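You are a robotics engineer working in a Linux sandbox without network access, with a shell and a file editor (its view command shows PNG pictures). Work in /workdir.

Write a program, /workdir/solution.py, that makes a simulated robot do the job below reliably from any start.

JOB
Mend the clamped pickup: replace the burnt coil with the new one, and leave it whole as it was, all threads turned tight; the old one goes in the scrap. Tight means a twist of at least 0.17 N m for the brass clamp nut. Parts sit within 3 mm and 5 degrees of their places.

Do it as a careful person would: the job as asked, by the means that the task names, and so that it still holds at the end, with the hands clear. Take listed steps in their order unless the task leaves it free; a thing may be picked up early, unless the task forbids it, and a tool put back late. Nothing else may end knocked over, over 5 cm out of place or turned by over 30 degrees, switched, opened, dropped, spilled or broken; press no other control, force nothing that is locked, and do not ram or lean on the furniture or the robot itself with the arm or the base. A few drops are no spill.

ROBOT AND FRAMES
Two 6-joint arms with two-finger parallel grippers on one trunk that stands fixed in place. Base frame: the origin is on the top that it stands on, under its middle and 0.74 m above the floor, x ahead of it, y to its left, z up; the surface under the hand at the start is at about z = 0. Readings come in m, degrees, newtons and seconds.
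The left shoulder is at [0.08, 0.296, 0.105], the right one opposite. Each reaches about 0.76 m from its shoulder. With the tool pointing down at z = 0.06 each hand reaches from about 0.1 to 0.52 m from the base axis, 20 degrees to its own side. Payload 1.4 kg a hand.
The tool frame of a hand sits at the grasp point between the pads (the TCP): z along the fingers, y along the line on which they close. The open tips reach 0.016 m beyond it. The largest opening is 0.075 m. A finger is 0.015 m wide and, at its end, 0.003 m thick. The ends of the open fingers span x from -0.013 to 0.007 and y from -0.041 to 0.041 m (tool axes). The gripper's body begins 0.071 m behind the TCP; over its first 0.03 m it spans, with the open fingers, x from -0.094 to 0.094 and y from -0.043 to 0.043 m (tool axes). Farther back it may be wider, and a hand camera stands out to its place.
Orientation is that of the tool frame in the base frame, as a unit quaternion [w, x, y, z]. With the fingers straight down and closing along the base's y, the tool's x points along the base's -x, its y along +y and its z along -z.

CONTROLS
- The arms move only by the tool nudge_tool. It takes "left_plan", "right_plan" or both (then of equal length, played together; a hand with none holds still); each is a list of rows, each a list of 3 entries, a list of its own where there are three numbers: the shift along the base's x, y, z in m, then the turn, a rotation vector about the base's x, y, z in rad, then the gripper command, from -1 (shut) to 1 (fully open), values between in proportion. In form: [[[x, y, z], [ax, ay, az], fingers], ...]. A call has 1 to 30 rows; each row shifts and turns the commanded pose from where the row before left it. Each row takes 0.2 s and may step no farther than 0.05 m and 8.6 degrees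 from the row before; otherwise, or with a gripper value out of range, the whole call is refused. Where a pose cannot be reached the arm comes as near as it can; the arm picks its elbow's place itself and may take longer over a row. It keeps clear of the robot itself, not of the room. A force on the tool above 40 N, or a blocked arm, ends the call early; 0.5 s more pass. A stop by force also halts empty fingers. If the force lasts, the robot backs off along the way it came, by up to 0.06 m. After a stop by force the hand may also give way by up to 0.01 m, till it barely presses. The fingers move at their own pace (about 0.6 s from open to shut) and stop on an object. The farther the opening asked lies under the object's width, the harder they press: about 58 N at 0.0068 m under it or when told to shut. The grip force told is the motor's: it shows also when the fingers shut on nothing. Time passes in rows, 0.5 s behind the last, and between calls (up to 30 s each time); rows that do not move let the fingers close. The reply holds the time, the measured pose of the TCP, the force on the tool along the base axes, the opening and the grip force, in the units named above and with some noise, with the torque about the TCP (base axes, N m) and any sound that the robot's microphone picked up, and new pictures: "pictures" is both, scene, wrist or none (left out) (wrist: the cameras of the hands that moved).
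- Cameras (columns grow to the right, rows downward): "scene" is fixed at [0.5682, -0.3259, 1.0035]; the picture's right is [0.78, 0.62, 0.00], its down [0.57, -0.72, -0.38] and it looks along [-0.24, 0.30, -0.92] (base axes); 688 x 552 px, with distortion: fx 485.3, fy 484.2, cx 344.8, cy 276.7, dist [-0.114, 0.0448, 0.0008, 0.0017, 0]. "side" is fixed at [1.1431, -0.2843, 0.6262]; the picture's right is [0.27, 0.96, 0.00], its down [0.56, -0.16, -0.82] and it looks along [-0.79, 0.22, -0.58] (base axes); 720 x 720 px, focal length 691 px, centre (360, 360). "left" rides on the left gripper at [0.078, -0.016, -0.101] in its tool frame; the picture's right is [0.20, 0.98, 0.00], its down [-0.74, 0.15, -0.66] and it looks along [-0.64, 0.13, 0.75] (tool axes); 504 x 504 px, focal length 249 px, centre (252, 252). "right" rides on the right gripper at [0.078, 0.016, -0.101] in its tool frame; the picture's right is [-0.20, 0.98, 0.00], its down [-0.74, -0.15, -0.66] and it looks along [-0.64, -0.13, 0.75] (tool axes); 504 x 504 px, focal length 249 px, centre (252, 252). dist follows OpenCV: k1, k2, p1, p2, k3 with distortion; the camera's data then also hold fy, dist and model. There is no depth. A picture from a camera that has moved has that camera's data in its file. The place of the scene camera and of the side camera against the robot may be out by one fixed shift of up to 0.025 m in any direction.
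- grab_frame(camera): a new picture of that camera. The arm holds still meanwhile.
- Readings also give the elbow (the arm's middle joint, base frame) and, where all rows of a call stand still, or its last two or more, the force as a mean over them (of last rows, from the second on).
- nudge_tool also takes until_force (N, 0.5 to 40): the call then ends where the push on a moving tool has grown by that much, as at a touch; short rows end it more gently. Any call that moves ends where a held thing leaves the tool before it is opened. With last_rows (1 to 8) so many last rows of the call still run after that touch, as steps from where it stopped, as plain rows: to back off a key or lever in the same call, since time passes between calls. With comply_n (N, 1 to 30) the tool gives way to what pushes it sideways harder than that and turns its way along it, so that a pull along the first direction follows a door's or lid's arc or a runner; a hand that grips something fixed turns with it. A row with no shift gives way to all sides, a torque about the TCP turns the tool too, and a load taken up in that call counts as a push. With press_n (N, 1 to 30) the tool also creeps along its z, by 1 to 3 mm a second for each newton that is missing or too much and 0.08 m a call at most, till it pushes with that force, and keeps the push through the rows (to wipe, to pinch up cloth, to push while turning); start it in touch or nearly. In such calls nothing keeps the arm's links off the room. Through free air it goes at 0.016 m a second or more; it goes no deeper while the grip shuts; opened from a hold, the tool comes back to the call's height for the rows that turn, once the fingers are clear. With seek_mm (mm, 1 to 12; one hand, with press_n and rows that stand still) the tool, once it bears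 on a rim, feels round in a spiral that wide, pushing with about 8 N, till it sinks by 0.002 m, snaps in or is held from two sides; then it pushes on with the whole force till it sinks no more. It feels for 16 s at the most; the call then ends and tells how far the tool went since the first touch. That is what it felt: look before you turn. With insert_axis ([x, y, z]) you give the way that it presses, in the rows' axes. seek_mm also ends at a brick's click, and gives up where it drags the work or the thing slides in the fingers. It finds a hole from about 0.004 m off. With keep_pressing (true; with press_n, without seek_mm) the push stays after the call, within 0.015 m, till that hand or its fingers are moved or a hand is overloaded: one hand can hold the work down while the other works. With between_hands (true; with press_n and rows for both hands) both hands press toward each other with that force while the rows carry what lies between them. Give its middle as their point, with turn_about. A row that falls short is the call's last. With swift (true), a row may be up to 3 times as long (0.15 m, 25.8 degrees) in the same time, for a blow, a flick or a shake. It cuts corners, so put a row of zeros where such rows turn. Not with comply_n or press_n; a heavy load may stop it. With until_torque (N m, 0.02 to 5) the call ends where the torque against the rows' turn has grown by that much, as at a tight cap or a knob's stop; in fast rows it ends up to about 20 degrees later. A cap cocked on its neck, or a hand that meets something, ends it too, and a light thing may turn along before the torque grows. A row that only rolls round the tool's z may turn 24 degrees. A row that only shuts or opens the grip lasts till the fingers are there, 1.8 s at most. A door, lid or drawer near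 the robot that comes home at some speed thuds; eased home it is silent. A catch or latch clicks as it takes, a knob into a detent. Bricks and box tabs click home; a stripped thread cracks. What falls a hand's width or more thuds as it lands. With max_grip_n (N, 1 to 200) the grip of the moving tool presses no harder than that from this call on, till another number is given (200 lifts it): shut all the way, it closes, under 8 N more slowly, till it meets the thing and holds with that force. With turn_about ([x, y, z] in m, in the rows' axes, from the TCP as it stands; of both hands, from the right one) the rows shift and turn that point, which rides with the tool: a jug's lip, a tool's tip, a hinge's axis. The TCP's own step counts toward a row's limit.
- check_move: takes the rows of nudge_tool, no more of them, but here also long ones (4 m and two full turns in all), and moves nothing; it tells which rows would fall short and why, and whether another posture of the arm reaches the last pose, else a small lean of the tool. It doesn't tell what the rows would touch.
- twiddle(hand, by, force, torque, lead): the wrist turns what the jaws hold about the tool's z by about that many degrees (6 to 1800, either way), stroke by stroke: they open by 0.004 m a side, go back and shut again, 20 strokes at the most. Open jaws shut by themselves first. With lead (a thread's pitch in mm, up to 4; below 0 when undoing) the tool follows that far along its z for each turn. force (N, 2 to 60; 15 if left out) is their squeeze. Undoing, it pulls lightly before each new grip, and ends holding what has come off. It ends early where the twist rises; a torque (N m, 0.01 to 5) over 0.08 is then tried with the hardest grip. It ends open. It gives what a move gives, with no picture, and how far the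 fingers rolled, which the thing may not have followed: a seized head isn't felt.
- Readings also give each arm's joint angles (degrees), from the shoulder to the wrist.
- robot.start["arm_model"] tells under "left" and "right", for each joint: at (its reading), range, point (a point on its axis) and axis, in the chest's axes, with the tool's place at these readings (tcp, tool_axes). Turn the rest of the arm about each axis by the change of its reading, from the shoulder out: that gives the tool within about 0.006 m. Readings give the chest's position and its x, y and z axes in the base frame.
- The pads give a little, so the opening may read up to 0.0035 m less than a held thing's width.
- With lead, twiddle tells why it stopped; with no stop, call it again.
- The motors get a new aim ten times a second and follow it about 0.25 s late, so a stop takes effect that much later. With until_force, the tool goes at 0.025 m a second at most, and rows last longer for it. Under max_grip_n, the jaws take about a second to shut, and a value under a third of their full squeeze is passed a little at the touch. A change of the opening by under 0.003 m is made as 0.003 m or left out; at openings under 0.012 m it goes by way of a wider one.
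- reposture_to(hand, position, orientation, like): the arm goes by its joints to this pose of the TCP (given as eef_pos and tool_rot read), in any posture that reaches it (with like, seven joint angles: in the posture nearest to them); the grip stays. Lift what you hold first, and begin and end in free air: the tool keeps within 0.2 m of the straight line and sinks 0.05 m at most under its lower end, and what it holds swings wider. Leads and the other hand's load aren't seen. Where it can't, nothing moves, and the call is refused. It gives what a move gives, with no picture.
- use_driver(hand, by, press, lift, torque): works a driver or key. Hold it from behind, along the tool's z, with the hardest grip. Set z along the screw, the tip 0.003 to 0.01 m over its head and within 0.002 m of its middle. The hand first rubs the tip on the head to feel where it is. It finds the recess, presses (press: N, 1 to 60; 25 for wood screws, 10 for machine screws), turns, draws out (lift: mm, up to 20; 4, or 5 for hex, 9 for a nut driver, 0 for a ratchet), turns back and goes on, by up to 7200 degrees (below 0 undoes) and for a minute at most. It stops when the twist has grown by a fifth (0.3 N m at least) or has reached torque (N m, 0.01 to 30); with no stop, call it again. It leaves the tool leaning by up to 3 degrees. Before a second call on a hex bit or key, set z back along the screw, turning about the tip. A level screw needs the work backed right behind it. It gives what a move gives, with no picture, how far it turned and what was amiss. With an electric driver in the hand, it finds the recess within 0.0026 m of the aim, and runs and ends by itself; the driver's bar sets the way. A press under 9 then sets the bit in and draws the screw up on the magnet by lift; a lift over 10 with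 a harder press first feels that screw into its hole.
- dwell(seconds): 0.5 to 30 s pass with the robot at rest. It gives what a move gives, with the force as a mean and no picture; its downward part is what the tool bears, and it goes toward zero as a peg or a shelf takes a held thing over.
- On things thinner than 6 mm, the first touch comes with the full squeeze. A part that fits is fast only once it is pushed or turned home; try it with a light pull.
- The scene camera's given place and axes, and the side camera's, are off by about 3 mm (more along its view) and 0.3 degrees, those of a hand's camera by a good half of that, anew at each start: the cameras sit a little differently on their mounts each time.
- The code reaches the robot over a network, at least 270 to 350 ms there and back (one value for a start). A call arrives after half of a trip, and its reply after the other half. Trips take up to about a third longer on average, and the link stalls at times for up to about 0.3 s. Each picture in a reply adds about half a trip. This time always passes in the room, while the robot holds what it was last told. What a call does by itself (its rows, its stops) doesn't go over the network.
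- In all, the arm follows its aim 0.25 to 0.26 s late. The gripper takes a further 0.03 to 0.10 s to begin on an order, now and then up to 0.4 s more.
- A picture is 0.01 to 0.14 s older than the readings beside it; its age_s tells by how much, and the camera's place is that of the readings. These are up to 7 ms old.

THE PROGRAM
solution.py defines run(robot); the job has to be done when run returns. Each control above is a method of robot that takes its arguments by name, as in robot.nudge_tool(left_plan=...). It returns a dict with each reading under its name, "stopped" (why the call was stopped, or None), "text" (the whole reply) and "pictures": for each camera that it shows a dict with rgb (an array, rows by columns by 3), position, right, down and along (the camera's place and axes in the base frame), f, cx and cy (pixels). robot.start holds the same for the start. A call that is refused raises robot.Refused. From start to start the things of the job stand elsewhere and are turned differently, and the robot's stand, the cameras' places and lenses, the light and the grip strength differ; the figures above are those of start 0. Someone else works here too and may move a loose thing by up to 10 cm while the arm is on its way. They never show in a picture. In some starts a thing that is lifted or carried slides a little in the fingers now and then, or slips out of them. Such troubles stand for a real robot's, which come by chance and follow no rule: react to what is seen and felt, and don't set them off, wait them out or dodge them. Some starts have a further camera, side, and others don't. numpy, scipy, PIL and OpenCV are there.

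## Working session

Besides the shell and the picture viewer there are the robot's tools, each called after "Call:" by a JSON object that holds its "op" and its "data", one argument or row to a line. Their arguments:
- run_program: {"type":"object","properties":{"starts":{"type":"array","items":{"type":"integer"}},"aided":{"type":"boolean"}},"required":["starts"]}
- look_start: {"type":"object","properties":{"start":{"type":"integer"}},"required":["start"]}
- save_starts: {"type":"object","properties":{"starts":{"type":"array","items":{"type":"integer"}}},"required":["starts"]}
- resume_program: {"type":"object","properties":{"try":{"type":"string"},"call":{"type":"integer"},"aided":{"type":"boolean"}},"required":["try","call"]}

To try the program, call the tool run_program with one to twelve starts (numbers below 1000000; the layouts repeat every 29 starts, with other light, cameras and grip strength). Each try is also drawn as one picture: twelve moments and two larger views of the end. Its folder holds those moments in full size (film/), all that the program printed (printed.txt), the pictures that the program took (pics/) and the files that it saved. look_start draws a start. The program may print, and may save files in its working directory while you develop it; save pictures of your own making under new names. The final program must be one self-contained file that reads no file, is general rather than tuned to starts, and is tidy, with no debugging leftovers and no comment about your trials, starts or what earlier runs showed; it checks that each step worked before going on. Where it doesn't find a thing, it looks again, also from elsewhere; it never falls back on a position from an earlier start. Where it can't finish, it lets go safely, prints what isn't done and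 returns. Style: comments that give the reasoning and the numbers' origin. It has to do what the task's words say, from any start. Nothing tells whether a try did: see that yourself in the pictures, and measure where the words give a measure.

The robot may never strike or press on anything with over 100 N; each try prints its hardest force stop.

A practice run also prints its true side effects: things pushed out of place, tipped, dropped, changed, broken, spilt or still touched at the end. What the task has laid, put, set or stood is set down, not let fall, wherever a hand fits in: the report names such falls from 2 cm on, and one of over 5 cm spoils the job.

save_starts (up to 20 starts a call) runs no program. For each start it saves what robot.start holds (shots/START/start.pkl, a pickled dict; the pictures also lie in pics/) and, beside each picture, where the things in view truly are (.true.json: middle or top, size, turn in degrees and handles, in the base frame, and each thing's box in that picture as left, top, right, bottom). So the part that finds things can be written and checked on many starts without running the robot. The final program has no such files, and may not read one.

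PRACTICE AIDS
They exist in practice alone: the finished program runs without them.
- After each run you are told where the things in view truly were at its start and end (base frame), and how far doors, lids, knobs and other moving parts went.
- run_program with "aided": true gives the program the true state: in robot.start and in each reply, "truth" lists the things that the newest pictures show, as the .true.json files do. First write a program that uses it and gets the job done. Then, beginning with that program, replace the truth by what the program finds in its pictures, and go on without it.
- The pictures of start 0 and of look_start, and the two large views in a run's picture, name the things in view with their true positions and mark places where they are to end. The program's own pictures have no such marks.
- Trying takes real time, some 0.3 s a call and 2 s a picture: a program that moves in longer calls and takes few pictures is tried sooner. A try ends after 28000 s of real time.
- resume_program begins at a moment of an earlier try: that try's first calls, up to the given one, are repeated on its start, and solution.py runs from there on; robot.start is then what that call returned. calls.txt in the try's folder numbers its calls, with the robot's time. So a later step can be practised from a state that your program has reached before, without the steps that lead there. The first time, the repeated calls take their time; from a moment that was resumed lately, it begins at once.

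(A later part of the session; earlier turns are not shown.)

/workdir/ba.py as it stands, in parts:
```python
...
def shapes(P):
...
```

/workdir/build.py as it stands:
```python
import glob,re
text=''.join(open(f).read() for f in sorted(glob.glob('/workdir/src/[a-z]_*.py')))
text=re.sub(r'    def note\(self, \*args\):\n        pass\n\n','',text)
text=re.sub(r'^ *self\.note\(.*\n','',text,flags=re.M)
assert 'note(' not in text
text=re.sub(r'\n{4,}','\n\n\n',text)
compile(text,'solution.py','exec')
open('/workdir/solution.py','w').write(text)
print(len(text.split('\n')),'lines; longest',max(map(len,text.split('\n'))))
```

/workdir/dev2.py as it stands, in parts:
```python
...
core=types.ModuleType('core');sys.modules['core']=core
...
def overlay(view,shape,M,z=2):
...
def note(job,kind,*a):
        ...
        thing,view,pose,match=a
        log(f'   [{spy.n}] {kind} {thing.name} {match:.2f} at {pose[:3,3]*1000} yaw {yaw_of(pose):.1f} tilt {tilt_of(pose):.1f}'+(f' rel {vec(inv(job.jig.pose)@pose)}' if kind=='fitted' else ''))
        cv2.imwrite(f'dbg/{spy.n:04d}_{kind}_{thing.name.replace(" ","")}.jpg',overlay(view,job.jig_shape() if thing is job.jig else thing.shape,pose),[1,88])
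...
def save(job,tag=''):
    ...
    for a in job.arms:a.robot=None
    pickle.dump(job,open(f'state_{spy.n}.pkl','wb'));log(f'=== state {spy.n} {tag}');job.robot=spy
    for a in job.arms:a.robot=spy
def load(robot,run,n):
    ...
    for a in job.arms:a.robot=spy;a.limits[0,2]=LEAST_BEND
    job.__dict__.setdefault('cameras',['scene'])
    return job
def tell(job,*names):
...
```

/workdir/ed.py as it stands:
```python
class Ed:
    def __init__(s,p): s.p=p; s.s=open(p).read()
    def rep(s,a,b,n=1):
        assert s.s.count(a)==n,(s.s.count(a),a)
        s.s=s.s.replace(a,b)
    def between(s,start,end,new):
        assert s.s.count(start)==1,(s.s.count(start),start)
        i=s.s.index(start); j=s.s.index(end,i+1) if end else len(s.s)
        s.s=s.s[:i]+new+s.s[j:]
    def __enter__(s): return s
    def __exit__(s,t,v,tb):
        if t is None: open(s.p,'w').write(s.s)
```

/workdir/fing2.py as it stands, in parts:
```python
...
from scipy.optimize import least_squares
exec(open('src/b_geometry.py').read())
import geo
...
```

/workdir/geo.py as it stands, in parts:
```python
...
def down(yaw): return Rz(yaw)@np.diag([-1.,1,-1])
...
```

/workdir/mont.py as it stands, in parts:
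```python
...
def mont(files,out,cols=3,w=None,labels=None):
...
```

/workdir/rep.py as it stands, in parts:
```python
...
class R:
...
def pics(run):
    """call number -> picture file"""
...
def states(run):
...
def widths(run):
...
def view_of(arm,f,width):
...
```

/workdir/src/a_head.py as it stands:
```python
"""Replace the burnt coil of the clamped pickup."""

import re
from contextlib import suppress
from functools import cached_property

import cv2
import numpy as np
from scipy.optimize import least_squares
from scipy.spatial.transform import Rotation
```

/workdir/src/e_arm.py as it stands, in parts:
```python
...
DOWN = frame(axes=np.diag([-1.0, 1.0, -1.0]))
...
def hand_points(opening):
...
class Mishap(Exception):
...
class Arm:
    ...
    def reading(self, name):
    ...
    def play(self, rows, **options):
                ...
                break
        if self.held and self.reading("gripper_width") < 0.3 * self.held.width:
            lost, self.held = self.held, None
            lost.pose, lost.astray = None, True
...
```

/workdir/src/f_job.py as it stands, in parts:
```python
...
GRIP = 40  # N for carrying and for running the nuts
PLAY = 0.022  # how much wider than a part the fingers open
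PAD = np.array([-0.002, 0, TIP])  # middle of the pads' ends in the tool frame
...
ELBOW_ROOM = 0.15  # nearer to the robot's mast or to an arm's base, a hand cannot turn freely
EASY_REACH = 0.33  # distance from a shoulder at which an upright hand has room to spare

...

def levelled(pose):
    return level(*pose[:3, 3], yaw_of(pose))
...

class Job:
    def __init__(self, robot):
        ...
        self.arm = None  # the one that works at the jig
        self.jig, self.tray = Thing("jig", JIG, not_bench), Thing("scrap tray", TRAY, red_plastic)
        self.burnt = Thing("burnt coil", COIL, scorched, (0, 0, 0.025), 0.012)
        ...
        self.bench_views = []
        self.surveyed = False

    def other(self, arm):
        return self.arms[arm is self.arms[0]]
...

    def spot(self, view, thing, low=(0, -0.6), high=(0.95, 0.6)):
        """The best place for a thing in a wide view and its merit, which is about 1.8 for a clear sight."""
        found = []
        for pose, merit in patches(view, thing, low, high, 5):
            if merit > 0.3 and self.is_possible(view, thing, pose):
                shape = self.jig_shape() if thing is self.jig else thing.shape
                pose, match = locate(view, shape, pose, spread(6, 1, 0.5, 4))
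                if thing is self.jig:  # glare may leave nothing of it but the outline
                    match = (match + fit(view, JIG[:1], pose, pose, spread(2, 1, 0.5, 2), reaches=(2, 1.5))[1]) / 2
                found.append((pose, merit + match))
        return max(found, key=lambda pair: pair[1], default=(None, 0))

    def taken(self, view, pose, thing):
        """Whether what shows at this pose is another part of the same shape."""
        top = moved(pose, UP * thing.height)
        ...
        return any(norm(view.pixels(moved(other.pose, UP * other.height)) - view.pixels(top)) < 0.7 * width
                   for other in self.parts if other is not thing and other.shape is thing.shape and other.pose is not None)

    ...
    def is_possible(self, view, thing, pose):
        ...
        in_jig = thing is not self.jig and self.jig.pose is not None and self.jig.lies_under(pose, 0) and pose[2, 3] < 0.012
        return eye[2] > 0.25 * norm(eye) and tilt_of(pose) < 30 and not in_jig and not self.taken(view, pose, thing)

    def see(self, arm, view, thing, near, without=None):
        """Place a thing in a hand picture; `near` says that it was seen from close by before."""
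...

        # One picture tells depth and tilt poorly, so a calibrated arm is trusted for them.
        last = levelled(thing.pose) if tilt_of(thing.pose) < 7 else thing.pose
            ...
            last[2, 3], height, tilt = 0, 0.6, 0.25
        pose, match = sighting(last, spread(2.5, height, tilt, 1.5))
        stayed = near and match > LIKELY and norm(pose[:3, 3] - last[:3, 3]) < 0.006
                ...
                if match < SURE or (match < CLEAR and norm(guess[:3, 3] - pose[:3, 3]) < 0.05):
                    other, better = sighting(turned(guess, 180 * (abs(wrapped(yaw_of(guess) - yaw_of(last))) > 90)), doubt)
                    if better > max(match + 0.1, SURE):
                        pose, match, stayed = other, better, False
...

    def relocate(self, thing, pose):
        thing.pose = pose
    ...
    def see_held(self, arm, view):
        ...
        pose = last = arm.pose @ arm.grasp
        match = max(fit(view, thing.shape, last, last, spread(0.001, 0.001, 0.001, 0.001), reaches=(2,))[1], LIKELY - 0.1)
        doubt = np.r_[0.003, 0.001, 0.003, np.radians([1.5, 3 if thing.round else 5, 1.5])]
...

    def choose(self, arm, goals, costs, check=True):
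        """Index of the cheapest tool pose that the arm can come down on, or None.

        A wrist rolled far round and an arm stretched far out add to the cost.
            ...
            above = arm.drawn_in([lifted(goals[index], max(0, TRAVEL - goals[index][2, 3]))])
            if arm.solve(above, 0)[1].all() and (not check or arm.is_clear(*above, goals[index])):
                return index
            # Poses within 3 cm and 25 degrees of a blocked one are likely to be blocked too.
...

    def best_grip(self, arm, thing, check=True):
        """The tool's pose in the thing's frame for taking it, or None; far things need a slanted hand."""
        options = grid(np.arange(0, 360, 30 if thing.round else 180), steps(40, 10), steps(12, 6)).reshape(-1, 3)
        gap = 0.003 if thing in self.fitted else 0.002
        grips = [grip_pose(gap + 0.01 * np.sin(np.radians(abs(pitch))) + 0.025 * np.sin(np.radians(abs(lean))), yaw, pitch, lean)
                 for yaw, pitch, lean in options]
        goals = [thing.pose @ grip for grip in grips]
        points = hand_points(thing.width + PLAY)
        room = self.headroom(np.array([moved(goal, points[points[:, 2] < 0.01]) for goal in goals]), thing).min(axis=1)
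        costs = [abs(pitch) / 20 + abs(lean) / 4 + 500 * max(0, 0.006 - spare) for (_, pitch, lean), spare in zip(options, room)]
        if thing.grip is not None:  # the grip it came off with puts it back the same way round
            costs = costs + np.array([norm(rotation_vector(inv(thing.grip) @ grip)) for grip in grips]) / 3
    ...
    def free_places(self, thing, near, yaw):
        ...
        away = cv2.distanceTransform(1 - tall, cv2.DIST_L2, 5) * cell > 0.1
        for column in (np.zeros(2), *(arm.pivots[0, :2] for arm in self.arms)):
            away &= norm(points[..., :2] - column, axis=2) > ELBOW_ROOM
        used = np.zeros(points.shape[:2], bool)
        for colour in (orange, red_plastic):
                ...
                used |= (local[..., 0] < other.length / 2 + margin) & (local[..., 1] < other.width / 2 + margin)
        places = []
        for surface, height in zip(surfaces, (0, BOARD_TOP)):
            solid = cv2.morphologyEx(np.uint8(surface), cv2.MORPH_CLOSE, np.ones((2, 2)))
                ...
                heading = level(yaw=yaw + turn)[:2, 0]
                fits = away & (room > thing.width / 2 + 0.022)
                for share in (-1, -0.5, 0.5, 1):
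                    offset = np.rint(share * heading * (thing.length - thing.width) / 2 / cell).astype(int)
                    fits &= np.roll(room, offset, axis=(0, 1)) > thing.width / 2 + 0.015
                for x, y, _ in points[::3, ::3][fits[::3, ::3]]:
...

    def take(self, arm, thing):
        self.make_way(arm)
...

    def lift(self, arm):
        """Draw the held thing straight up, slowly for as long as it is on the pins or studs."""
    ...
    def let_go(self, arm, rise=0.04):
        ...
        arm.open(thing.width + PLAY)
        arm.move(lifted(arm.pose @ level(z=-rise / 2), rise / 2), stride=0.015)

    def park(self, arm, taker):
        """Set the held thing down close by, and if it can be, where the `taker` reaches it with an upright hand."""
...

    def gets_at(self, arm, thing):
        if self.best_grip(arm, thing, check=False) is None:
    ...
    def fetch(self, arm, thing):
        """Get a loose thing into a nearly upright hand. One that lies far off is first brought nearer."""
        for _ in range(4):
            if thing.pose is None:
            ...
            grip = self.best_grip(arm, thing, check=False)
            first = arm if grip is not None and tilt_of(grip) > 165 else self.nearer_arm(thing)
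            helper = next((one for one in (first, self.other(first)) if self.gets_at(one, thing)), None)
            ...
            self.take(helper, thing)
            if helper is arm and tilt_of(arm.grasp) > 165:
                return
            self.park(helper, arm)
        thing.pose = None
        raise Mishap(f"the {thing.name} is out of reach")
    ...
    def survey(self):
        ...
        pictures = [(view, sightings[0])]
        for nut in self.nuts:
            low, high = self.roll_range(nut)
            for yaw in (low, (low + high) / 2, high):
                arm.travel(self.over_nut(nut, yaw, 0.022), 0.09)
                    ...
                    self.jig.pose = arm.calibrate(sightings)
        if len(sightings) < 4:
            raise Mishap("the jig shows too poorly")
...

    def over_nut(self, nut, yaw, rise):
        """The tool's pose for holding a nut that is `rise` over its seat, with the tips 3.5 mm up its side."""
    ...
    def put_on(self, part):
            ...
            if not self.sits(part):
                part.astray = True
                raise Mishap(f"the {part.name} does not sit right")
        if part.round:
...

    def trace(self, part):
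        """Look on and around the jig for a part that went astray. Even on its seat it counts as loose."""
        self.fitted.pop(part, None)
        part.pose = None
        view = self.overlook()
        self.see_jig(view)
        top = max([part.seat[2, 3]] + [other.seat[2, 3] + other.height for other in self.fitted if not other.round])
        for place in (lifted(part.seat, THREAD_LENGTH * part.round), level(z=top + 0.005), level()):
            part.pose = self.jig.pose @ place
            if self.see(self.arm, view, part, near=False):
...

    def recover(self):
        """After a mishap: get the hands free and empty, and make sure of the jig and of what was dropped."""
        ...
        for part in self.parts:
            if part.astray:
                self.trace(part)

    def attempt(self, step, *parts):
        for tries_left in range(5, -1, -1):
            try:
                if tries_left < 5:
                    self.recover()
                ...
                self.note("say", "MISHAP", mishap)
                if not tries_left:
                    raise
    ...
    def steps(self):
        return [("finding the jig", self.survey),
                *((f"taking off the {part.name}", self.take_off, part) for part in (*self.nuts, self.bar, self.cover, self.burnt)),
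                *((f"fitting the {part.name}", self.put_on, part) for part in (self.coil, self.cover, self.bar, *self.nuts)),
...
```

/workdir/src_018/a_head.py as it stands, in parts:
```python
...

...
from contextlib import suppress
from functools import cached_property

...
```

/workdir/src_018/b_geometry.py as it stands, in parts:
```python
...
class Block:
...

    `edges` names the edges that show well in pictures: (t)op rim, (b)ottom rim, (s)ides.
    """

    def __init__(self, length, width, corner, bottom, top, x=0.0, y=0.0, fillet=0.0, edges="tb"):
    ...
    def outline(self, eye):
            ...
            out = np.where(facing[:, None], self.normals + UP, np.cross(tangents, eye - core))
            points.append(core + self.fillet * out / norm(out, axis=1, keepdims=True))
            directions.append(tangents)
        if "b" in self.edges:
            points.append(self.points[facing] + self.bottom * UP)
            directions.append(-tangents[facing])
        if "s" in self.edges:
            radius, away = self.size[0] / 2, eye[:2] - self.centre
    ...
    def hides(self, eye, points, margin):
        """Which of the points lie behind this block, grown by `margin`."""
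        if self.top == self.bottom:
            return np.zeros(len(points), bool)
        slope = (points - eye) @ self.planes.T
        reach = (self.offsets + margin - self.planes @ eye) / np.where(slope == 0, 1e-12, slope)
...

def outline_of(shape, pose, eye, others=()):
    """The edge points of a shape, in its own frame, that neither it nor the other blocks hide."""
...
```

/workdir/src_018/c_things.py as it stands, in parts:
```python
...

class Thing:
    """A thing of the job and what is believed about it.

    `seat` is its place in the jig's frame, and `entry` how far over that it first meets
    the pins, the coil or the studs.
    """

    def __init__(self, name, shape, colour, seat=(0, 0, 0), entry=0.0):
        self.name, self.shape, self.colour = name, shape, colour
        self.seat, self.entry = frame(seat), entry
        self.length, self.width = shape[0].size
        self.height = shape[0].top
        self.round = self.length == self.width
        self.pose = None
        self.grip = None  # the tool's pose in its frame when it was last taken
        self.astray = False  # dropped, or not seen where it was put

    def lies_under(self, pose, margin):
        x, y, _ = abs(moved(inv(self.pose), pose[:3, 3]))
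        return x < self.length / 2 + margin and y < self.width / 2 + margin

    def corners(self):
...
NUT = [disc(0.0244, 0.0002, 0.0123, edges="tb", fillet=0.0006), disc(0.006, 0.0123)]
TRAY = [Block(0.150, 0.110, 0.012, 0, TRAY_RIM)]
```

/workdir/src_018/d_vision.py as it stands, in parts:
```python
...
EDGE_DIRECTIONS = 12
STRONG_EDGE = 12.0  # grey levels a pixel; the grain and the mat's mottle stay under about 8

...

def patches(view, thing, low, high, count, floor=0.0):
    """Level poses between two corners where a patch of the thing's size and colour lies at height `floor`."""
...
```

```bash
cd /workdir && rm -rf src_029 && cp -r src src_029 && python3 - <<'E'
from ed import Ed
with Ed('src/b_geometry.py') as e:
    e.rep('''    `edges` names the edges that show well in pictures: (t)op rim, (b)ottom rim, (s)ides.
''','''    `edges` names the edges that show well in pictures: (t)op rim, (b)ottom rim, (s)ides.
    A block without any is only a bounding box.
''')
    e.rep('''            points.append(core + self.fillet * out / norm(out, axis=1, keepdims=True))
            directions.append(tangents)
        if "b" in self.edges:
            points.append(self.points[facing] + self.bottom * UP)
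            directions.append(-tangents[facing])
''','''            shown = facing | (eye[2] > self.top)
            points.append((core + self.fillet * out / norm(out, axis=1, keepdims=True))[shown])
            directions.append(tangents[shown])
        if "b" in self.edges:
            shown = facing | (eye[2] < self.bottom)
            points.append(self.points[shown] + self.bottom * UP)
            directions.append(-tangents[shown])
''')
    e.rep('''        if self.top == self.bottom:
            return np.zeros(len(points), bool)
        slope''','''        if self.top == self.bottom or not self.edges:
            return np.zeros(len(points), bool)
        slope''')
    e.rep('''def outline_of(''','''def on_side(block):
    """The shape of a block that lies on its long side."""
    length, width = block.size
    return [Block(length, block.top, 0, 0, width, edges=""),
            Placed(block, frame((0, block.top / 2, width / 2), rotation([np.pi / 2, 0, 0])))]


def outline_of(''')
with Ed('src/c_things.py') as e:
    e.between('class Thing:','    def lies_under','''class Thing:
    """A thing of the job and what is believed about it.

    `shapes` are the ways it can lie, the upright one first. `seat` is its place in the jig's
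    frame, and `entry` how far over that it first meets the pins, the coil or the studs.
    """

    def __init__(self, name, shapes, colour, seat=(0, 0, 0), entry=0.0):
        self.name, self.shapes, self.colour = name, shapes, colour
        self.seat, self.entry = frame(seat), entry
        self.pose = None
        self.grip = None  # the tool's pose in its frame when it was last taken
        self.astray = False  # dropped, or not found where it was put, and not held since
        self.lie(shapes[0])

    def lie(self, shape):
        self.shape, self.upright = shape, shape is self.shapes[0]
        (self.length, self.width), self.height = shape[0].size, shape[0].top
        self.round, self.sideways = self.length == self.width, self.height > self.width

''')
    e.rep('''BAR = [''','''OVERTURNED_COVER = [COVER[0], Block(0.0822, 0.032, 0.0035, 0.0178, 0.0178, edges="t")]
BAR = [''')
    e.rep('''TRAY = [Block(0.150, 0.110, 0.012, 0, TRAY_RIM)]
''','''TRAY = [Block(0.150, 0.110, 0.012, 0, TRAY_RIM)]

# The ways a dropped part may come to lie. All but the cover are the same on both faces.
COILS = [COIL, on_side(COIL[0])]
COVERS = [COVER, on_side(COVER[0]), OVERTURNED_COVER]
BARS = [BAR, on_side(BAR[0])]
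NUTS = [NUT, on_side(disc(0.0244, 0, 0.0123, edges="tbs"))]
''')
with Ed('src/d_vision.py') as e:
    e.rep('''def patches(''','''def shows_through(view, shape, pose, blocks):
    """The share of the blocks' edges behind a shape at this pose that show all the same."""
    eye = view.pose[:3, 3]
    points, directions = outline_of(blocks, np.eye(4), eye)
    behind = np.any([block.hides(eye, points, -0.002) for block in placed(shape, pose)], axis=0)
    behind &= view.clear[view.cells(points)] > 0
    if behind.sum() < 20:
        return 0.0
    gaps, strength = view.nearest_edges(*view.trace(np.eye(4), points[behind], directions[behind]), 2)
    return np.mean((abs(gaps) < 1) & (strength > STRONG_EDGE))


def patches(''')
with Ed('src/e_arm.py') as e:
    e.rep('''        if self.held and self.reading("gripper_width") < 0.3 * self.held.width:
''','''        if self.held and ("left the tool" in self.reply["text"] or self.reading("gripper_width") < 0.3 * self.held.width):
''')
with Ed('src/f_job.py') as e:
    e.rep('''EASY_REACH =''','''NUT_ROOM = 0.125  # the gripper's body (0.094) and an arm's base (0.03) between a nut and the shoulder
EASY_REACH =''')
    e.rep('''Thing("jig", JIG, not_bench), Thing("scrap tray", TRAY, red_plastic)''','''Thing("jig", [JIG], not_bench), Thing("scrap tray", [TRAY], red_plastic)''')
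    for n in('COIL','COVER','BAR','NUT'):
        e.s=e.s.replace(f'", {n}, ',f'", {n}S, ')
    e.rep('''        self.surveyed = False

    def other''','''        self.surveyed = self.jig_slid = False

    def other''')
    e.between('    def spot(','    def taken','''    def spot(self, view, thing, low=(0, -0.6), high=(0.95, 0.6)):
        """The best place for a thing in a wide view and its merit, which is about 1.8 for a clear sight."""
        found = []
        for shape in reversed(thing.shapes if thing.astray else [thing.shape]):
            thing.lie(shape)
            for pose, merit in patches(view, thing, low, high, 5):
                if merit > 0.3 and self.is_possible(view, thing, pose):
                    pose, match = locate(view, self.jig_shape() if thing is self.jig else shape, pose, spread(6, 1, 0.5, 4))
                    if thing is self.jig:  # glare may leave nothing of it but the outline
                        match = (match + fit(view, JIG[:1], pose, pose, spread(2, 1, 0.5, 2), reaches=(2, 1.5))[1]) / 2
                    found.append((pose, merit + match))
        return max(found, key=lambda pair: pair[1], default=(None, 0))

''')
    e.rep('other.shape is thing.shape and','other.shapes is thing.shapes and')
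    e.rep('''        return eye[2] > 0.25 * norm(eye) and tilt_of(pose) < 30 and not in_jig and not self.taken(view, pose, thing)
''','''        too_steep = tilt_of(pose) > (45 if thing.astray else 30)
        return eye[2] > 0.25 * norm(eye) and not (too_steep or in_jig or self.taken(view, pose, thing))
''')
    e.between('    def see(self','        # One picture tells','''    def sighting(self, arm, view, thing, guess, doubt, without=None):
        """A thing's best pose near a guess, and how well it matches."""
        others = [block for part in (arm.held, without) if part for block in placed(part.shape, part.pose)]
        if thing is self.jig:
            pose, match = locate(view, self.jig_shape(without), guess, doubt, others)
        else:
            jig = placed(self.jig_shape(), self.jig.pose)
            pose, match = locate(view, thing.shape, guess, doubt, others + jig)
            match += 0.25 * colour_match(view, thing, pose) - 0.05  # shadow takes away edges, but hardly the colour
            if thing.astray and shows_through(view, thing.shape, pose, jig) > 0.5:
                match = 0  # the jig's own edges passed for the part's
        return pose, match * self.is_possible(view, thing, pose)

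    def see(self, arm, view, thing, near, without=None):
        """Place a thing in a hand picture; `near` says that it was seen from close by before."""
        if thing.astray:
            return self.see_fallen(arm, view, thing)
''')
    e.rep('pose, match = sighting(last, spread(2.5, height, tilt, 1.5))','pose, match = self.sighting(arm, view, thing, last, spread(2.5, height, tilt, 1.5), without)')
    e.rep('''                    other, better = sighting(turned(guess, 180 * (abs(wrapped(yaw_of(guess) - yaw_of(last))) > 90)), doubt)
''','''                    other, better = self.sighting(arm, view, thing, turned_like(guess, last), doubt, without)
''')
    e.rep('''def levelled(''','''def turned_like(pose, other):
    """The pose or its half turn, whichever points more nearly as the other does."""
    return turned(pose, 180 * (abs(wrapped(yaw_of(pose) - yaw_of(other))) > 90))


def levelled(''')
    e.rep('''    def relocate(''','''    def see_fallen(self, arm, view, part):
        """Place a part that may lie any way up, on the bench or on the jig, flat or leaning."""
        last, found = part.pose, [(0, part.shape, part.pose)]
        for floors in ((), (0.003, 0.022, 0.04, 0.055)):
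            for shape in part.shapes:
                part.lie(shape)
                guesses = [] if floors else [last]
                for floor in floors:
                    guesses += [turned_like(guess, last) for guess, merit
                                in patches(view, part, last[:2, 3] - 0.2, last[:2, 3] + 0.2, 2, floor)
                                if merit > 0.3 and self.is_possible(view, part, guess)
                                and (floor < BOARD_TOP or self.jig.lies_under(guess, 0.02))]
                for guess in guesses:
                    doubt = spread(6, 5, 8, 0.1 if part.round else 5) * [1, 1, 1, 2.5 if floors else 1, 1, 1]
                    pose, match = self.sighting(arm, view, part, guess, doubt)
                    found.append((match - tilt_of(pose) / 400, shape, pose))  # lying flat is likelier
            match, shape, pose = max(found, key=lambda entry: entry[0])
            if match > 0.9:
                break
        part.lie(shape)
        self.note("see", part, view, pose, match)
        if match > SURE:
            part.pose = pose
        return match > SURE

    def relocate(''')
    # choosing
    e.rep('''    def choose(self, arm, goals, costs, check=True):
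        """Index of the cheapest tool pose that the arm can come down on, or None.
''','''    def choose(self, arm, goals, costs, check=True, onward=()):
        """Index of the cheapest tool pose that the arm can come down on and go `onward` from, or None.
''')
    e.rep('''            if arm.solve(above, 0)[1].all() and (not check or arm.is_clear(*above, goals[index])):
''','''            poses = [*above, goals[index], *(goals[index] @ step for step in onward)]
            if arm.solve(above, 0)[1].all() and (not check or arm.is_clear(*poses)):
''')
    e.between('    def best_grip','        goals = [thing.pose @ grip','''    def best_grip(self, arm, thing, check=True):
        """The tool's pose in the thing's frame for taking it, or None; far things need a slanted hand."""
        gaps = [0.003 if thing in self.fitted else 0.002] * (not thing.sideways) + [0.4 * thing.height] * thing.astray
        options = grid(gaps, np.arange(0, 360, 30 if thing.round else 180), steps(40, 10), steps(12, 6)).reshape(-1, 4)
        grips = [grip_pose(gap + 0.01 * np.sin(np.radians(abs(pitch))) + 0.025 * np.sin(np.radians(abs(lean))), yaw, pitch, lean)
                 for gap, yaw, pitch, lean in options]
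''')
    e.rep('''        costs = [abs(pitch) / 20 + abs(lean) / 4 + 500 * max(0, 0.006 - spare) for (_, pitch, lean), spare in zip(options, room)]
''','''        costs = abs(options) @ [100, 0, 1 / 20, 1 / 4] + 500 * np.maximum(0, 0.006 - room)
''')
    e.rep('''        for column in (np.zeros(2), *(arm.pivots[0, :2] for arm in self.arms)):
            away &= norm(points[..., :2] - column, axis=2) > ELBOW_ROOM
''','''        away &= points[..., 0] > ELBOW_ROOM
        for arm in self.arms:
            away &= norm(points[..., :2] - arm.pivots[0, :2], axis=2) > ELBOW_ROOM
''')
    e.rep('''        places = []
        for surface, height''','''        places, width = [], max(thing.width, thing.height)
        for surface, height''')
    e.rep('(room > thing.width / 2 + 0.022)','(room > width / 2 + 0.022)')
    e.rep('(thing.length - thing.width) / 2 / cell','(thing.length - width) / 2 / cell')
    e.rep('axis=(0, 1)) > thing.width / 2 + 0.015','axis=(0, 1)) > width / 2 + 0.015')
    e.between('    def take(self','    def lift(','''    def lose(self, part):
        self.fitted.pop(part, None)
        part.pose, part.astray = None, True

    def clasp(self, arm, thing):
        """Shut the fingers on a thing, with looks on the way down."""
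        self.make_way(arm)
        on_jig, near, drags = thing in self.fitted, False, 0
        for _ in range(15):
            grip = self.best_grip(arm, thing, check=not near)
            if grip is None:
                raise Mishap(f"the {arm.side} hand cannot get at the {thing.name}")
            thing.grip, goal = grip, thing.pose @ grip
            arm.opening = thing.width + PLAY
            near = near and norm(rotation_vector(inv(arm.pose) @ goal)) < 0.6
            room = self.headroom(moved(goal, hand_points(arm.opening)), thing).min()
            if near and room < -0.003 and thing.astray and arm.calibrated and drags < 3:
                self.drag_clear(arm, thing)
                near, drags = False, drags + 1
            elif near:
                arm.settle(lifted(goal, max(thing.height, -room) + 0.006), 0.002)
            else:
                arm.travel(*arm.drawn_in([lifted(goal, 0.05 - min(room, 0))]), TRAVEL)
            view, before, shape = arm.look(), thing.pose, thing.shape
            if on_jig:
                self.see_jig(view)
            elif not self.see(arm, view, thing, near):
                thing.pose = None
                raise Mishap(f"the {thing.name} is not where it was")
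            change = untwist(inv(before) @ thing.pose)
            if near and norm(change[:3]) < 0.006 and thing.shape is shape:
                break
            near = norm(change[:3]) < 0.035 and abs(change[5]) < 0.3 and thing.shape is shape
        else:
            raise Mishap(f"the {thing.name} does not hold still in the pictures")
        arm.settle(thing.pose @ grip, 0.0012)
        if abs(arm.shut(GRIP) + 0.001 - thing.width) > 0.004:
            self.lose(thing)
            raise Mishap(f"the fingers missed the {thing.name}")

    def drag_clear(self, arm, part):
        """Press the shut fingertips on a part that lies against another thing, and draw it to where there is room."""
        needed = moved(levelled(part.pose), grid(steps(part.length / 2, 0.004), steps(part.width / 2 + 0.02, 0.004), 0.002))
        shift = max((0.03 * level(yaw=yaw)[:3, 0] for yaw in range(0, 360, 15)),
                    key=lambda shift: np.mean(self.headroom(np.array([needed + shift / 2, needed + shift]), part) > 0))
        touch = frame(moved(part.pose, UP * part.height)) @ grip_pose(0, yaw_of(arm.pose @ DOWN))
        arm.opening = 0.0
        arm.move(lifted(touch, 0.03))
        arm.settle(lifted(touch, 0.005), 0.002)
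        rows, _ = arm.rows_to([frame(shift) @ arm.pose], arm.read_pose, 0.003)
        arm.play([arm.row()] * 6 + rows, press_n=4)
        arm.move(lifted(arm.pose, 0.05))
        arm.open(part.width + PLAY)
        part.pose = frame(shift) @ part.pose

    def take(self, arm, thing):
        self.clasp(arm, thing)
        arm.held, arm.grasp, thing.astray = thing, inv(thing.grip), False
        self.lift(arm)

''')
    e.rep('''        arm.move(lifted(arm.pose @ level(z=-rise / 2), rise / 2), stride=0.015)
''','''        back = arm.pose @ level(z=-rise / 2)
        arm.move(back, lifted(back, rise / 2), stride=0.015)
''')
    e.between('    def park(','    def gets_at','''    def pick_place(self, arm, taker, tools):
        """A free place close by for the held thing, and if it can be, where the `taker` reaches it with an upright hand.

        The arm has to have room for the tool poses, which are given in the place's frame.
        """
        thing, shoulder = arm.held, taker.pivots[0, :2]
        away = (arm.pose @ arm.grasp)[:2, 3] - shoulder
        places = self.free_places(thing, shoulder + away * min(1, EASY_REACH / norm(away)), yaw_of(thing.pose))[:1800]
        if thing.round:
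            places = [turned(place, yaw) for place in places[:300] for yaw in (0, -60, 60)]
        index = None
        if places:
            places, points = np.array(places), hand_points(thing.width + PLAY)
            handy = [taker.solve(places @ grip_pose(0.002, yaw), 12)[1] for yaw in (0, 180)]
            costs = np.arange(len(places)) / 100 + 100 * ~(handy[0] | handy[1])
            for goals in (places @ tool for tool in tools):
                room = self.headroom(np.array([moved(goal, points[points[:, 2] < -0.02]) for goal in goals]), thing).min(axis=1)
                costs += np.where(arm.solve(goals)[1], 50 * (room < 0.004), np.inf)
            index = self.choose(arm, places @ tools[0], costs, onward=[inv(tools[0]) @ tool for tool in tools[1:]])
        if index is None:
            raise Mishap(f"there is no room for the {thing.name}")
        return places[index]

    def park(self, arm, taker, later=()):
        """Set the held thing down, where the hand has room for the `later` poses too.

        One that is held on its side is leaned well past its balance, so that it comes to lie flat.
        """
        thing, lie = arm.held, np.eye(4)
        if thing.sideways:
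            lie = frame((0, thing.height / 2, 0), rotation([np.radians(50), 0, 0])) @ level(y=thing.width / 2)
        place = self.pick_place(arm, taker, [lie @ inv(arm.grasp), *later])
        arm.travel(lifted(place, 0.025) @ lie @ inv(arm.grasp), TRAVEL)
        self.see_held(arm, arm.look())
        self.touch_down(arm, place @ lie @ inv(arm.grasp))
        self.let_go(arm, 0.07 if thing.sideways else 0.04)
        if thing.sideways:
            thing.lie(thing.shapes[0])
            thing.pose, thing.astray = place, True
        elif not self.see(arm, arm.look(), thing, near=True):
            thing.pose = None

    def turn_over(self, arm):
        """Right the held, overturned cover by two quarter turns, standing it on its end in between.

        Close over the bench, the gripper's body allows a slant of 40 degrees.
        """
        cover, yaw = arm.held, 180 * (arm.grasp[0, 0] > 0)
        flat, tall = cover.height / 2, cover.length / 2
        turns = [((flat, -40), (tall, 50)), ((tall, -50), (flat, 40))]
        self.park(arm, arm, [grip_pose(height, yaw, pitch) for turn in turns for height, pitch in turn])
        if cover.pose is None:
            raise Mishap("the cover is not where it was put")
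        place, pitch = levelled(cover.pose), 0

        def swing(height, start, end):
            if arm.move(*(place @ grip_pose(height, yaw, angle) for angle in np.linspace(start, end, 13))):
                raise Mishap("the hand was stopped while turning the cover")

        self.lose(cover)  # however this ends, it has to be looked at afresh
        for (start, first), (end, last) in turns:
            swing(tall, pitch, first)
            arm.settle(place @ grip_pose(start, yaw, first), 0.001)
            arm.shut(GRIP)
            swing(tall + 0.015, first, last)
            arm.settle(place @ grip_pose(end + 0.008, yaw, last), 0.001)
            self.touch_down(arm, place @ grip_pose(end, yaw, last))
            arm.open(cover.width + PLAY)
            pitch = last
        arm.move(lifted(arm.pose, 0.05))
        cover.lie(COVER)
        cover.pose = place

''')
    e.rep('''        """Get a loose thing into a nearly upright hand. One that lies far off is first brought nearer."""
        for _ in range(4):''','''        """Get a loose thing upright into an upright hand. One that lies far off or the wrong way up takes several grips."""
        for _ in range(6):''')
    e.rep('grip is not None and tilt_of(grip) > 165 else','grip is not None and is_square(grip) else')
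    e.rep('''            if helper is arm and tilt_of(arm.grasp) > 165:
                return
            self.park(helper, arm)
''','''            if helper is arm and thing.upright and is_square(thing.grip):
                return
            if helper is arm and thing.shape is OVERTURNED_COVER:
                self.turn_over(arm)
            else:
                self.park(helper, arm)
''')
    e.rep('''class Job:''','''def is_square(grip):
    """Whether a grip is nearly upright, with the pads flat on the thing's sides."""
    return tilt_of(grip) > 165 and abs(grip[2, 1]) < 0.05


class Job:''')
    e.rep('''        for nut in self.nuts:
            low, high = self.roll_range(nut)
''','''        for nut in (nut for nut in self.nuts if self.crowding(nut) is None):
            low, high = self.roll_range(nut)
''')
    e.rep('if len(sightings) < 4:','if len(sightings) < 3:')
    e.rep('''    def over_nut(''','''    def crowding(self, nut):
        """How far the jig has to slide for the hand to roll over this nut, or None if it need not."""
        away = (moved(self.jig.pose, nut.seat[:3, 3]) - self.arm.pivots[0]) * [1, 1, 0]
        if self.jig_slid or norm(away) > NUT_ROOM - 0.01:
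            return None
        return away / norm(away) * min(NUT_ROOM - norm(away), 0.036)  # it has to end within 5 cm of where it stood

    def make_room(self):
        """Slide the jig off the arm's base, if need be, by the cover, which is still clamped to it."""
        arm = self.arm
        for nut in self.nuts:
            shift = self.crowding(nut)
            if shift is not None:
                self.clasp(arm, self.cover)
                start, self.jig_slid, self.surveyed = arm.pose, True, False
                arm.move(frame(shift) @ start, stride=0.003, bound=True)
                arm.settle(frame(shift) @ start, 0.003)
                self.relocate(self.jig, frame((arm.pose - start)[:3, 3] * [1, 1, 0]) @ self.jig.pose)
                arm.open(self.cover.width + PLAY)
                arm.move(lifted(arm.pose, 0.05))
                self.survey()

    def over_nut(''')
    e.rep('''                part.astray = True
                raise Mishap(f"the {part.name} does not sit right")''','''                self.lose(part)
                raise Mishap(f"the {part.name} does not sit right")''')
    e.between('    def trace(','    def recover','''    def trace(self, part):
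        """Look on and around the jig for a part that went astray. Even on its seat it counts as loose."""
        view = self.overlook()
        self.see_jig(view)
        part.pose = self.jig.pose @ lifted(part.seat, THREAD_LENGTH * (part in self.nuts))
        if not self.see_fallen(self.arm, view, part):
            part.pose = None

''')
    e.rep('''            if part.astray:
                self.trace(part)''','''            if part.astray and part.pose is None:
                self.trace(part)''')
    e.rep('''        for tries_left in range(5, -1, -1):
            try:
                if tries_left < 5:''','''        for earlier in range(TRIES):
            try:
                if earlier:''')
    e.rep('if not tries_left:','if earlier == TRIES - 1:')
    e.rep('''PLAY = 0.022''','''TRIES = 8  # for each step
PLAY = 0.022''')
    e.rep('''[("finding the jig", self.survey),
''','''[("finding the jig", self.survey), ("making room round the jig", self.make_room),
''')
with Ed('dev2.py') as e:
    e.rep("""    job.__dict__.setdefault('cameras',['scene'])
""","""    job.__dict__.setdefault('cameras',['scene']);job.__dict__.setdefault('jig_slid',False)
    for t,S in((job.jig,[JIG]),(job.tray,[TRAY]),(job.burnt,COILS),(job.coil,COILS),(job.cover,COVERS),(job.bar,BARS),(job.nuts[0],NUTS),(job.nuts[1],NUTS)):
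        k=[x is t.shape for x in t.shapes].index(True) if hasattr(t,'shapes') else 0
        t.shapes=S;t.lie(S[k])
""")
    e.rep("""f'   [{spy.n}] {kind} {thing.name} {match:.2f}""","""f'   [{spy.n}] {kind} {thing.name}{"" if thing.upright else " SIDE" if thing.sideways else " OVER"} {match:.2f}""")
E
python3 build.py; grep -n "part.round\|\.round" src/f_job.py | cut -c1-150 | head -40
```

```text
1710 lines; longest 131
161:                     self.tray: spread(15, 12, 3, 5)}.get(thing, spread(12, 5, 8, 0.1 if thing.round else 5))
186:                    doubt = spread(6, 5, 8, 0.1 if part.round else 5) * [1, 1, 1, 2.5 if floors else 1, 1, 1]
223:        doubt = np.r_[0.003, 0.001, 0.003, np.radians([1.5, 3 if thing.round else 5, 1.5])]
237:        doubt = spread(0.4, 2.5, 0.4, 0.1) if part.round else spread(1.5, 2.5, 1.5, 1.5)
245:                             if part.round else level(*place[:2, 3], part.seat[2, 3], yaw_of(place)))
287:        options = grid(gaps, np.arange(0, 360, 30 if thing.round else 180), steps(40, 10), steps(12, 6)).reshape(-1, 4)
327:            for turn in steps(0 if thing.round else 90, 22.5):
452:        if thing.round:
757:        elif part.round:
784:        yaws = range(0, 360, 15) if part.round else (0, 180)
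785:        seats = [turned(lifted(part.seat, THREAD_LENGTH * part.round), yaw) for yaw in yaws]
788:            if part.round:  # with the jig lying across the picture, all of it shows
803:        entry = part.entry - THREAD_LENGTH * part.round
821:        askew = 0 if part.round else max(abs(wrapped(yaw_of(place), 180)), tilt_of(place))
822:        return np.hypot(x, y) < 0.0027 and z < 0.0027 + THREAD_LENGTH * part.round and askew < 4
834:        if part.round:
```

```bash
cd /workdir && python3 - <<'E'
from ed import Ed
with Ed('src/f_job.py') as e:
    e.rep('''            jig = placed(self.jig_shape(), self.jig.pose)
''','''            jig = placed(self.jig_shape(), self.jig.pose) if self.jig.pose is not None else []
''')
    e.rep('if thing.astray and shows_through(','if thing.astray and jig and shows_through(')
    e.rep('''            arm.shut(GRIP)
            swing(tall + 0.015''','''            if abs(arm.shut(GRIP) - cover.width) > 0.004:
                raise Mishap("the fingers missed the cover")
            swing(tall + 0.015''')
E
for r in 018_start12 018_start25 018_start3 018_start7; do echo $r; grep -E "=== state|DROP|<trace" runs/$r/log.txt | cut -c1-50 | tr '\n' ';' | sed -E 's/=== state/S/g; s/travel<overlook<trace[^;]*//g; s/taking off the|fitting the//g'; echo; done
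```

```text
018_start12
S 23 0 finding the jig;DROP clamp nut from [253.9 150.   27. ];S 119 1  clamp nut;DROP clamp nut from [389.9 390.8  26.9];S 219 2  clamp nut;DROP clamp bar from [242.3 301.2  86.8];S 238 3  clamp bar;DROP cover from [374.3 257.4  86.5];S 268 4  cover;DROP burnt coil from [284. 405.  86.];S 287 5  burnt coil;S 388 6  new coil;DROP cover from [324.7 282.1  71.3];S 488 7  cover;DROP clamp bar from [281.8 289.8  87.7];
018_start25
S 21 0 finding the jig;DROP clamp nut from [134.1 195.5  26.4];S 122 1  clamp nut;DROP clamp nut from [261.6 352.3  87.5];S 239 2  clamp nut;DROP clamp bar from [220.1 319.7  86. ];S 259 3  clamp bar;DROP cover from [228.5 299.6  64.3];S 297 4  cover;S 315 5  burnt coil;DROP new coil from [163.6 -39.4  81.8];S 385 6  new coil;DROP cover from [300.6 226.1  63. ];S 430 7  cover;
018_start3
S 22 0 finding the jig;DROP clamp nut from [228.8 285.   86.3];S 179 1  clamp nut;S 271 2  clamp nut;DROP clamp bar from [230.2 363.8  86.6];S 290 3  clamp bar;DROP cover from [281.1 347.8  90.5];S 327 4  cover;
018_start7
S 21 0 finding the jig;DROP clamp nut from [ 171.5 -223.9   88.1];S 116 1  clamp nut;DROP clamp nut from [270.  -15.2  27.3];S 215 2  clamp nut;DROP clamp bar from [ 186.9 -118.9   86.6];S 251 3  clamp bar;S 268 4  cover;DROP burnt coil from [ 220.4 -113.    88.1];
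```

```bash
cd /workdir && cat > t12.py <<'E'
from rep import *
from mont import mont
import core
cases=[('018_start12',238,257,'cover'),('018_start12',388,391,'cover'),('018_start12',388,409,'cover'),('018_start12',219,238,'bar'),('018_start7',268,287,'burnt'),('018_start25',239,259,'bar'),('018_start12',268,287,'burnt')]
P=pics('018_start3');W=widths('018_start3')
l=[n for n in P if n>300 and 'left' in P[n]][:3];cases+=[('018_start3',290,n,'cover') for n in l]
cases+=[('029_start100',[v for k,v in states('029_start100').items() if k==5][0],297,'coil')]
ims=[];labs=[]
st=core.shows_through
def spy(*a):
    r=st(*a);spy.all.append(round(r,2));return r
core.shows_through=spy
for run,s,n,name in cases:
    job=load(R(),run,s);P=pics(run);W=widths(run);arm=job.arm;part=getattr(job,name);spy.all=[]
    v=view_of(arm,P[n],W[max(k for k in W if k<n)]);job.lose(part)
    job.see_jig(v);part.pose=job.jig.pose@part.seat;t=time.time()
    out=[];Job.note=lambda j,k,*a:out.append(a)
    ok=job.see_fallen(arm,v,part);_,_,pose,m=out[-1]
    print(run,n,name,ok,'up' if part.upright else 'side' if part.sideways else 'over',round(m,2),pose[:3,3]*1000,round(yaw_of(pose)),round(tilt_of(pose)),f'{time.time()-t:.0f}s',spy.all)
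    ims.append(overlay(v,part.shape,pose)[:700]);labs.append(f'{run} {n}')
mont(ims,'v/m.png',4,480,labs)
E
python3 t12.py
```

```text
018_start12 257 cover True over 1.07 [420.3 203.1   2. ] 50 1 2s [np.float64(0.8), np.float64(0.76), np.float64(0.78), 0.0, 0.0]
018_start12 391 cover True over 1.1 [423.5 203.5   0.9] 50 1 11s [np.float64(0.92), np.float64(0.9), np.float64(0.96), 0.0, np.float64(0.89), 0.0, 0.0, np.float64(0.85), 0.0, np.float64(0.9)]
018_start12 409 cover True over 1.09 [322.  269.1  37.9] 67 1 1s [np.float64(0.24), np.float64(0.09), np.float64(0.24)]
018_start12 238 bar True up 1.15 [241.6 302.4  -4.1] 68 2 3s [np.float64(0.73), np.float64(0.95), 0.0, 0.0, 0.0]
018_start7 287 burnt True side 1.0 [ 187.1 -131.    22.2] 41 6 1s [np.float64(0.77), 0.0]
018_start25 259 bar True up 1.18 [188.  343.3  -2.9] 51 8 3s [np.float64(0.66), np.float64(0.54), 0.0, 0.0, 0.0, 0.0]
018_start12 287 burnt True side 0.81 [307.9 269.6  32.3] 68 14 7s [np.float64(0.91), 0.0, 0.0, np.float64(0.9), np.float64(0.88), np.float64(0.91), 0.0, np.float64(0.87), 0.0, np.float64(0.7)]
018_start3 309 cover False up 0 [252.7 352.3  25.5] 70 0 11s [np.float64(0.96), np.float64(0.95), np.float64(0.96), np.float64(0.97), np.float64(0.95), np.float64(0.92), np.float64(0.92), np.float64(0.99), np.float64(0.98), np.float64(0.98), np.float64(0.95), np.float64(0.93), np.float64(0.94)]
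018_start3 312 cover True over 1.02 [301.3 345.5   9.8] 70 31 26s [np.float64(1.0), np.float64(0.92), np.float64(0.93), np.float64(0.96), np.float64(0.9), 0.0, np.float64(0.88), np.float64(0.85), np.float64(0.78), np.float64(0.89), np.float64(0.87), np.float64(1.0), np.float64(0.95), 0.0, np.float64(0.89), np.float64(0.86)]
018_start3 314 cover True over 0.95 [300.9 344.9  10.5] 70 32 41s [np.float64(0.93), np.float64(0.94), np.float64(0.92), np.float64(0.86), np.float64(0.84), 0.0, np.float64(0.92), np.float64(0.92), 0.0, np.float64(0.89), np.float64(0.9), np.float64(0.88), np.float64(0.9), 0.0, np.float64(0.92), np.float64(0.89)]
029_start100 297 coil False side 0.42 [222.8  36.3  29.6] 1 36 2s [np.float64(0.82), np.float64(0.75), 0.0, 0.0]
```

View /workdir/v/m.png

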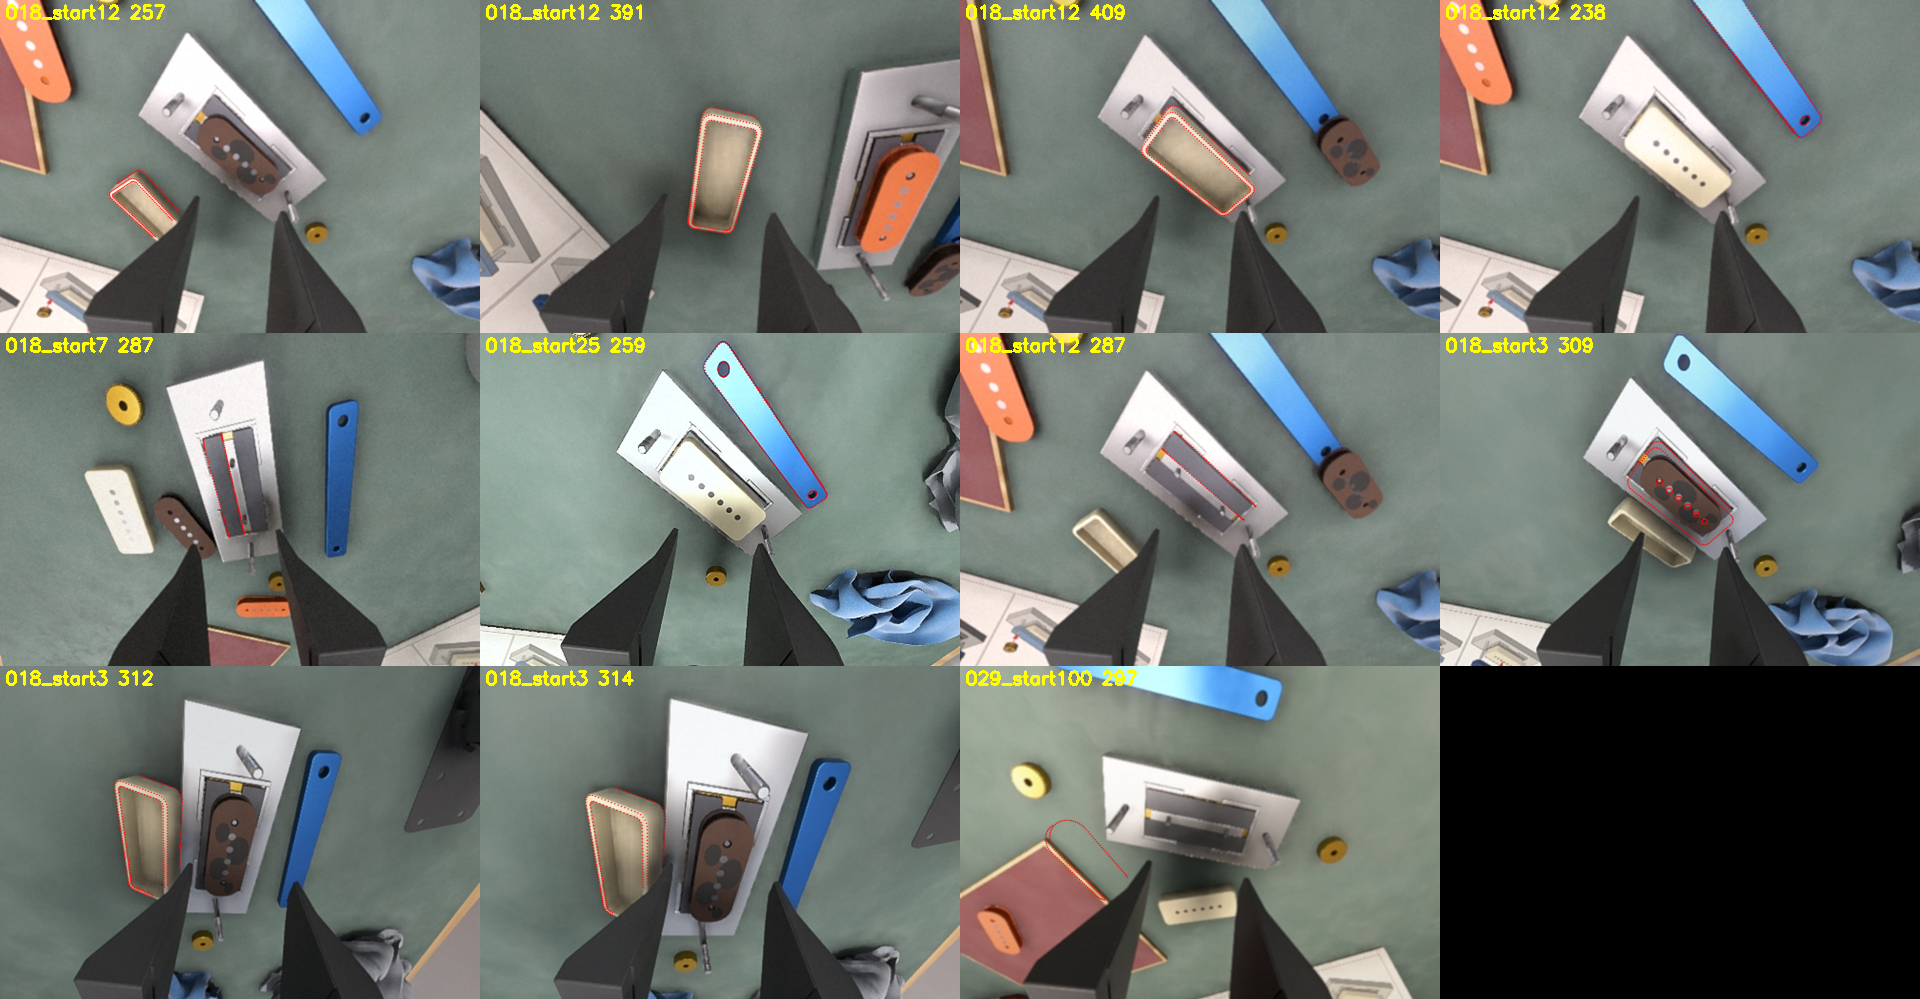

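```bash
cd /workdir && python3 - <<'E'
from ed import Ed
with Ed('src/d_vision.py') as e:
    e.between('def shows_through(','def patches(','''def own_match(view, shape, pose, blocks):
    """The share of a shape's edges that match, leaving out those that the blocks' edges would account for."""
    explained = np.zeros_like(view.clear)
    explained[view.cells(outline_of(blocks, np.eye(4), view.pose[:3, 3])[0])] = 1
    rest = copy(view)
    rest.clear = view.clear * (1 - cv2.dilate(explained, np.ones((7, 7))))
    return fit(rest, shape, pose, pose, FIXED, blocks, reaches=(2,))[1]


''')
    e.rep('''STRONG_EDGE =''','''FIXED = spread(0.001, 0.001, 0.001, 0.001)  # a fit with so little doubt only counts the edges that match
STRONG_EDGE =''')
with Ed('src/a_head.py') as e: e.rep('from functools','from copy import copy\nfrom functools')
with Ed('src/f_job.py') as e:
    e.rep('spread(0.001, 0.001, 0.001, 0.001)','FIXED')
    e.rep('''            match += 0.25 * colour_match(view, thing, pose) - 0.05  # shadow takes away edges, but hardly the colour
            if thing.astray and jig and shows_through(view, thing.shape, pose, jig) > 0.5:
                match = 0  # the jig's own edges passed for the part's
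''','''            if thing.astray and jig:  # among so many poses, the jig's edges may pass for the part's
                match = own_match(view, thing.shape, pose, jig)
            match += 0.25 * colour_match(view, thing, pose) - 0.05  # shadow takes away edges, but hardly the colour
''')
with Ed('t12.py') as e:
    e.rep('st=core.shows_through','st=core.own_match');e.rep('core.shows_through=spy','core.own_match=spy');e.rep('round(r,2)','int(r*100)')
E
python3 t12.py
```

```text
018_start12 257 cover True over 1.07 [420.3 203.1   2. ] 50 1 2s [50, 0, 0, 58, 87]
018_start12 391 cover True over 1.1 [423.5 203.5   0.9] 50 1 10s [0, 32, 0, 65, 11, 50, 51, 50, 93, 40]
018_start12 409 cover True side 0.69 [286.  259.4  54. ] 68 8 8s [33, 14, 0, 0, 15, 11, 47, 62, 31, 0, 38]
018_start12 238 bar True up 1.11 [241.6 302.4  -4.1] 68 2 3s [4, 0, 91, 28, 49]
018_start7 287 burnt True up 0.89 [ 252.1 -144.4    1.5] 60 3 9s [0, 0, 92, 8, 67, 22, 17, 26, 57, 60, 0, 32, 28, 36]
018_start25 259 bar True up 1.18 [188.  343.3  -2.9] 51 8 3s [7, 4, 100, 58, 72, 57]
018_start12 287 burnt True up 0.77 [280.6 400.4   0.6] 68 7 6s [0, 0, 82, 0, 0, 0, 35, 0, 0, 0]
018_start3 309 cover True over 0.71 [246.6 349.2  19.2] 70 2 11s [70, 52, 76, 34, 24, 0, 0, 0, 0, 3, 0, 0, 21]
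018_start3 312 cover True over 1.02 [301.3 345.5   9.8] 70 31 25s [0, 30, 0, 11, 16, 57, 21, 20, 21, 24, 14, 22, 15, 92, 20, 16]
018_start3 314 cover True over 0.97 [300.9 344.9  10.5] 70 32 40s [0, 29, 45, 19, 15, 60, 16, 12, 32, 18, 20, 11, 14, 90, 17, 11]
029_start100 297 coil False side 0.42 [222.8  36.3  29.6] 1 36 2s [0, 0, 38, 50]
```

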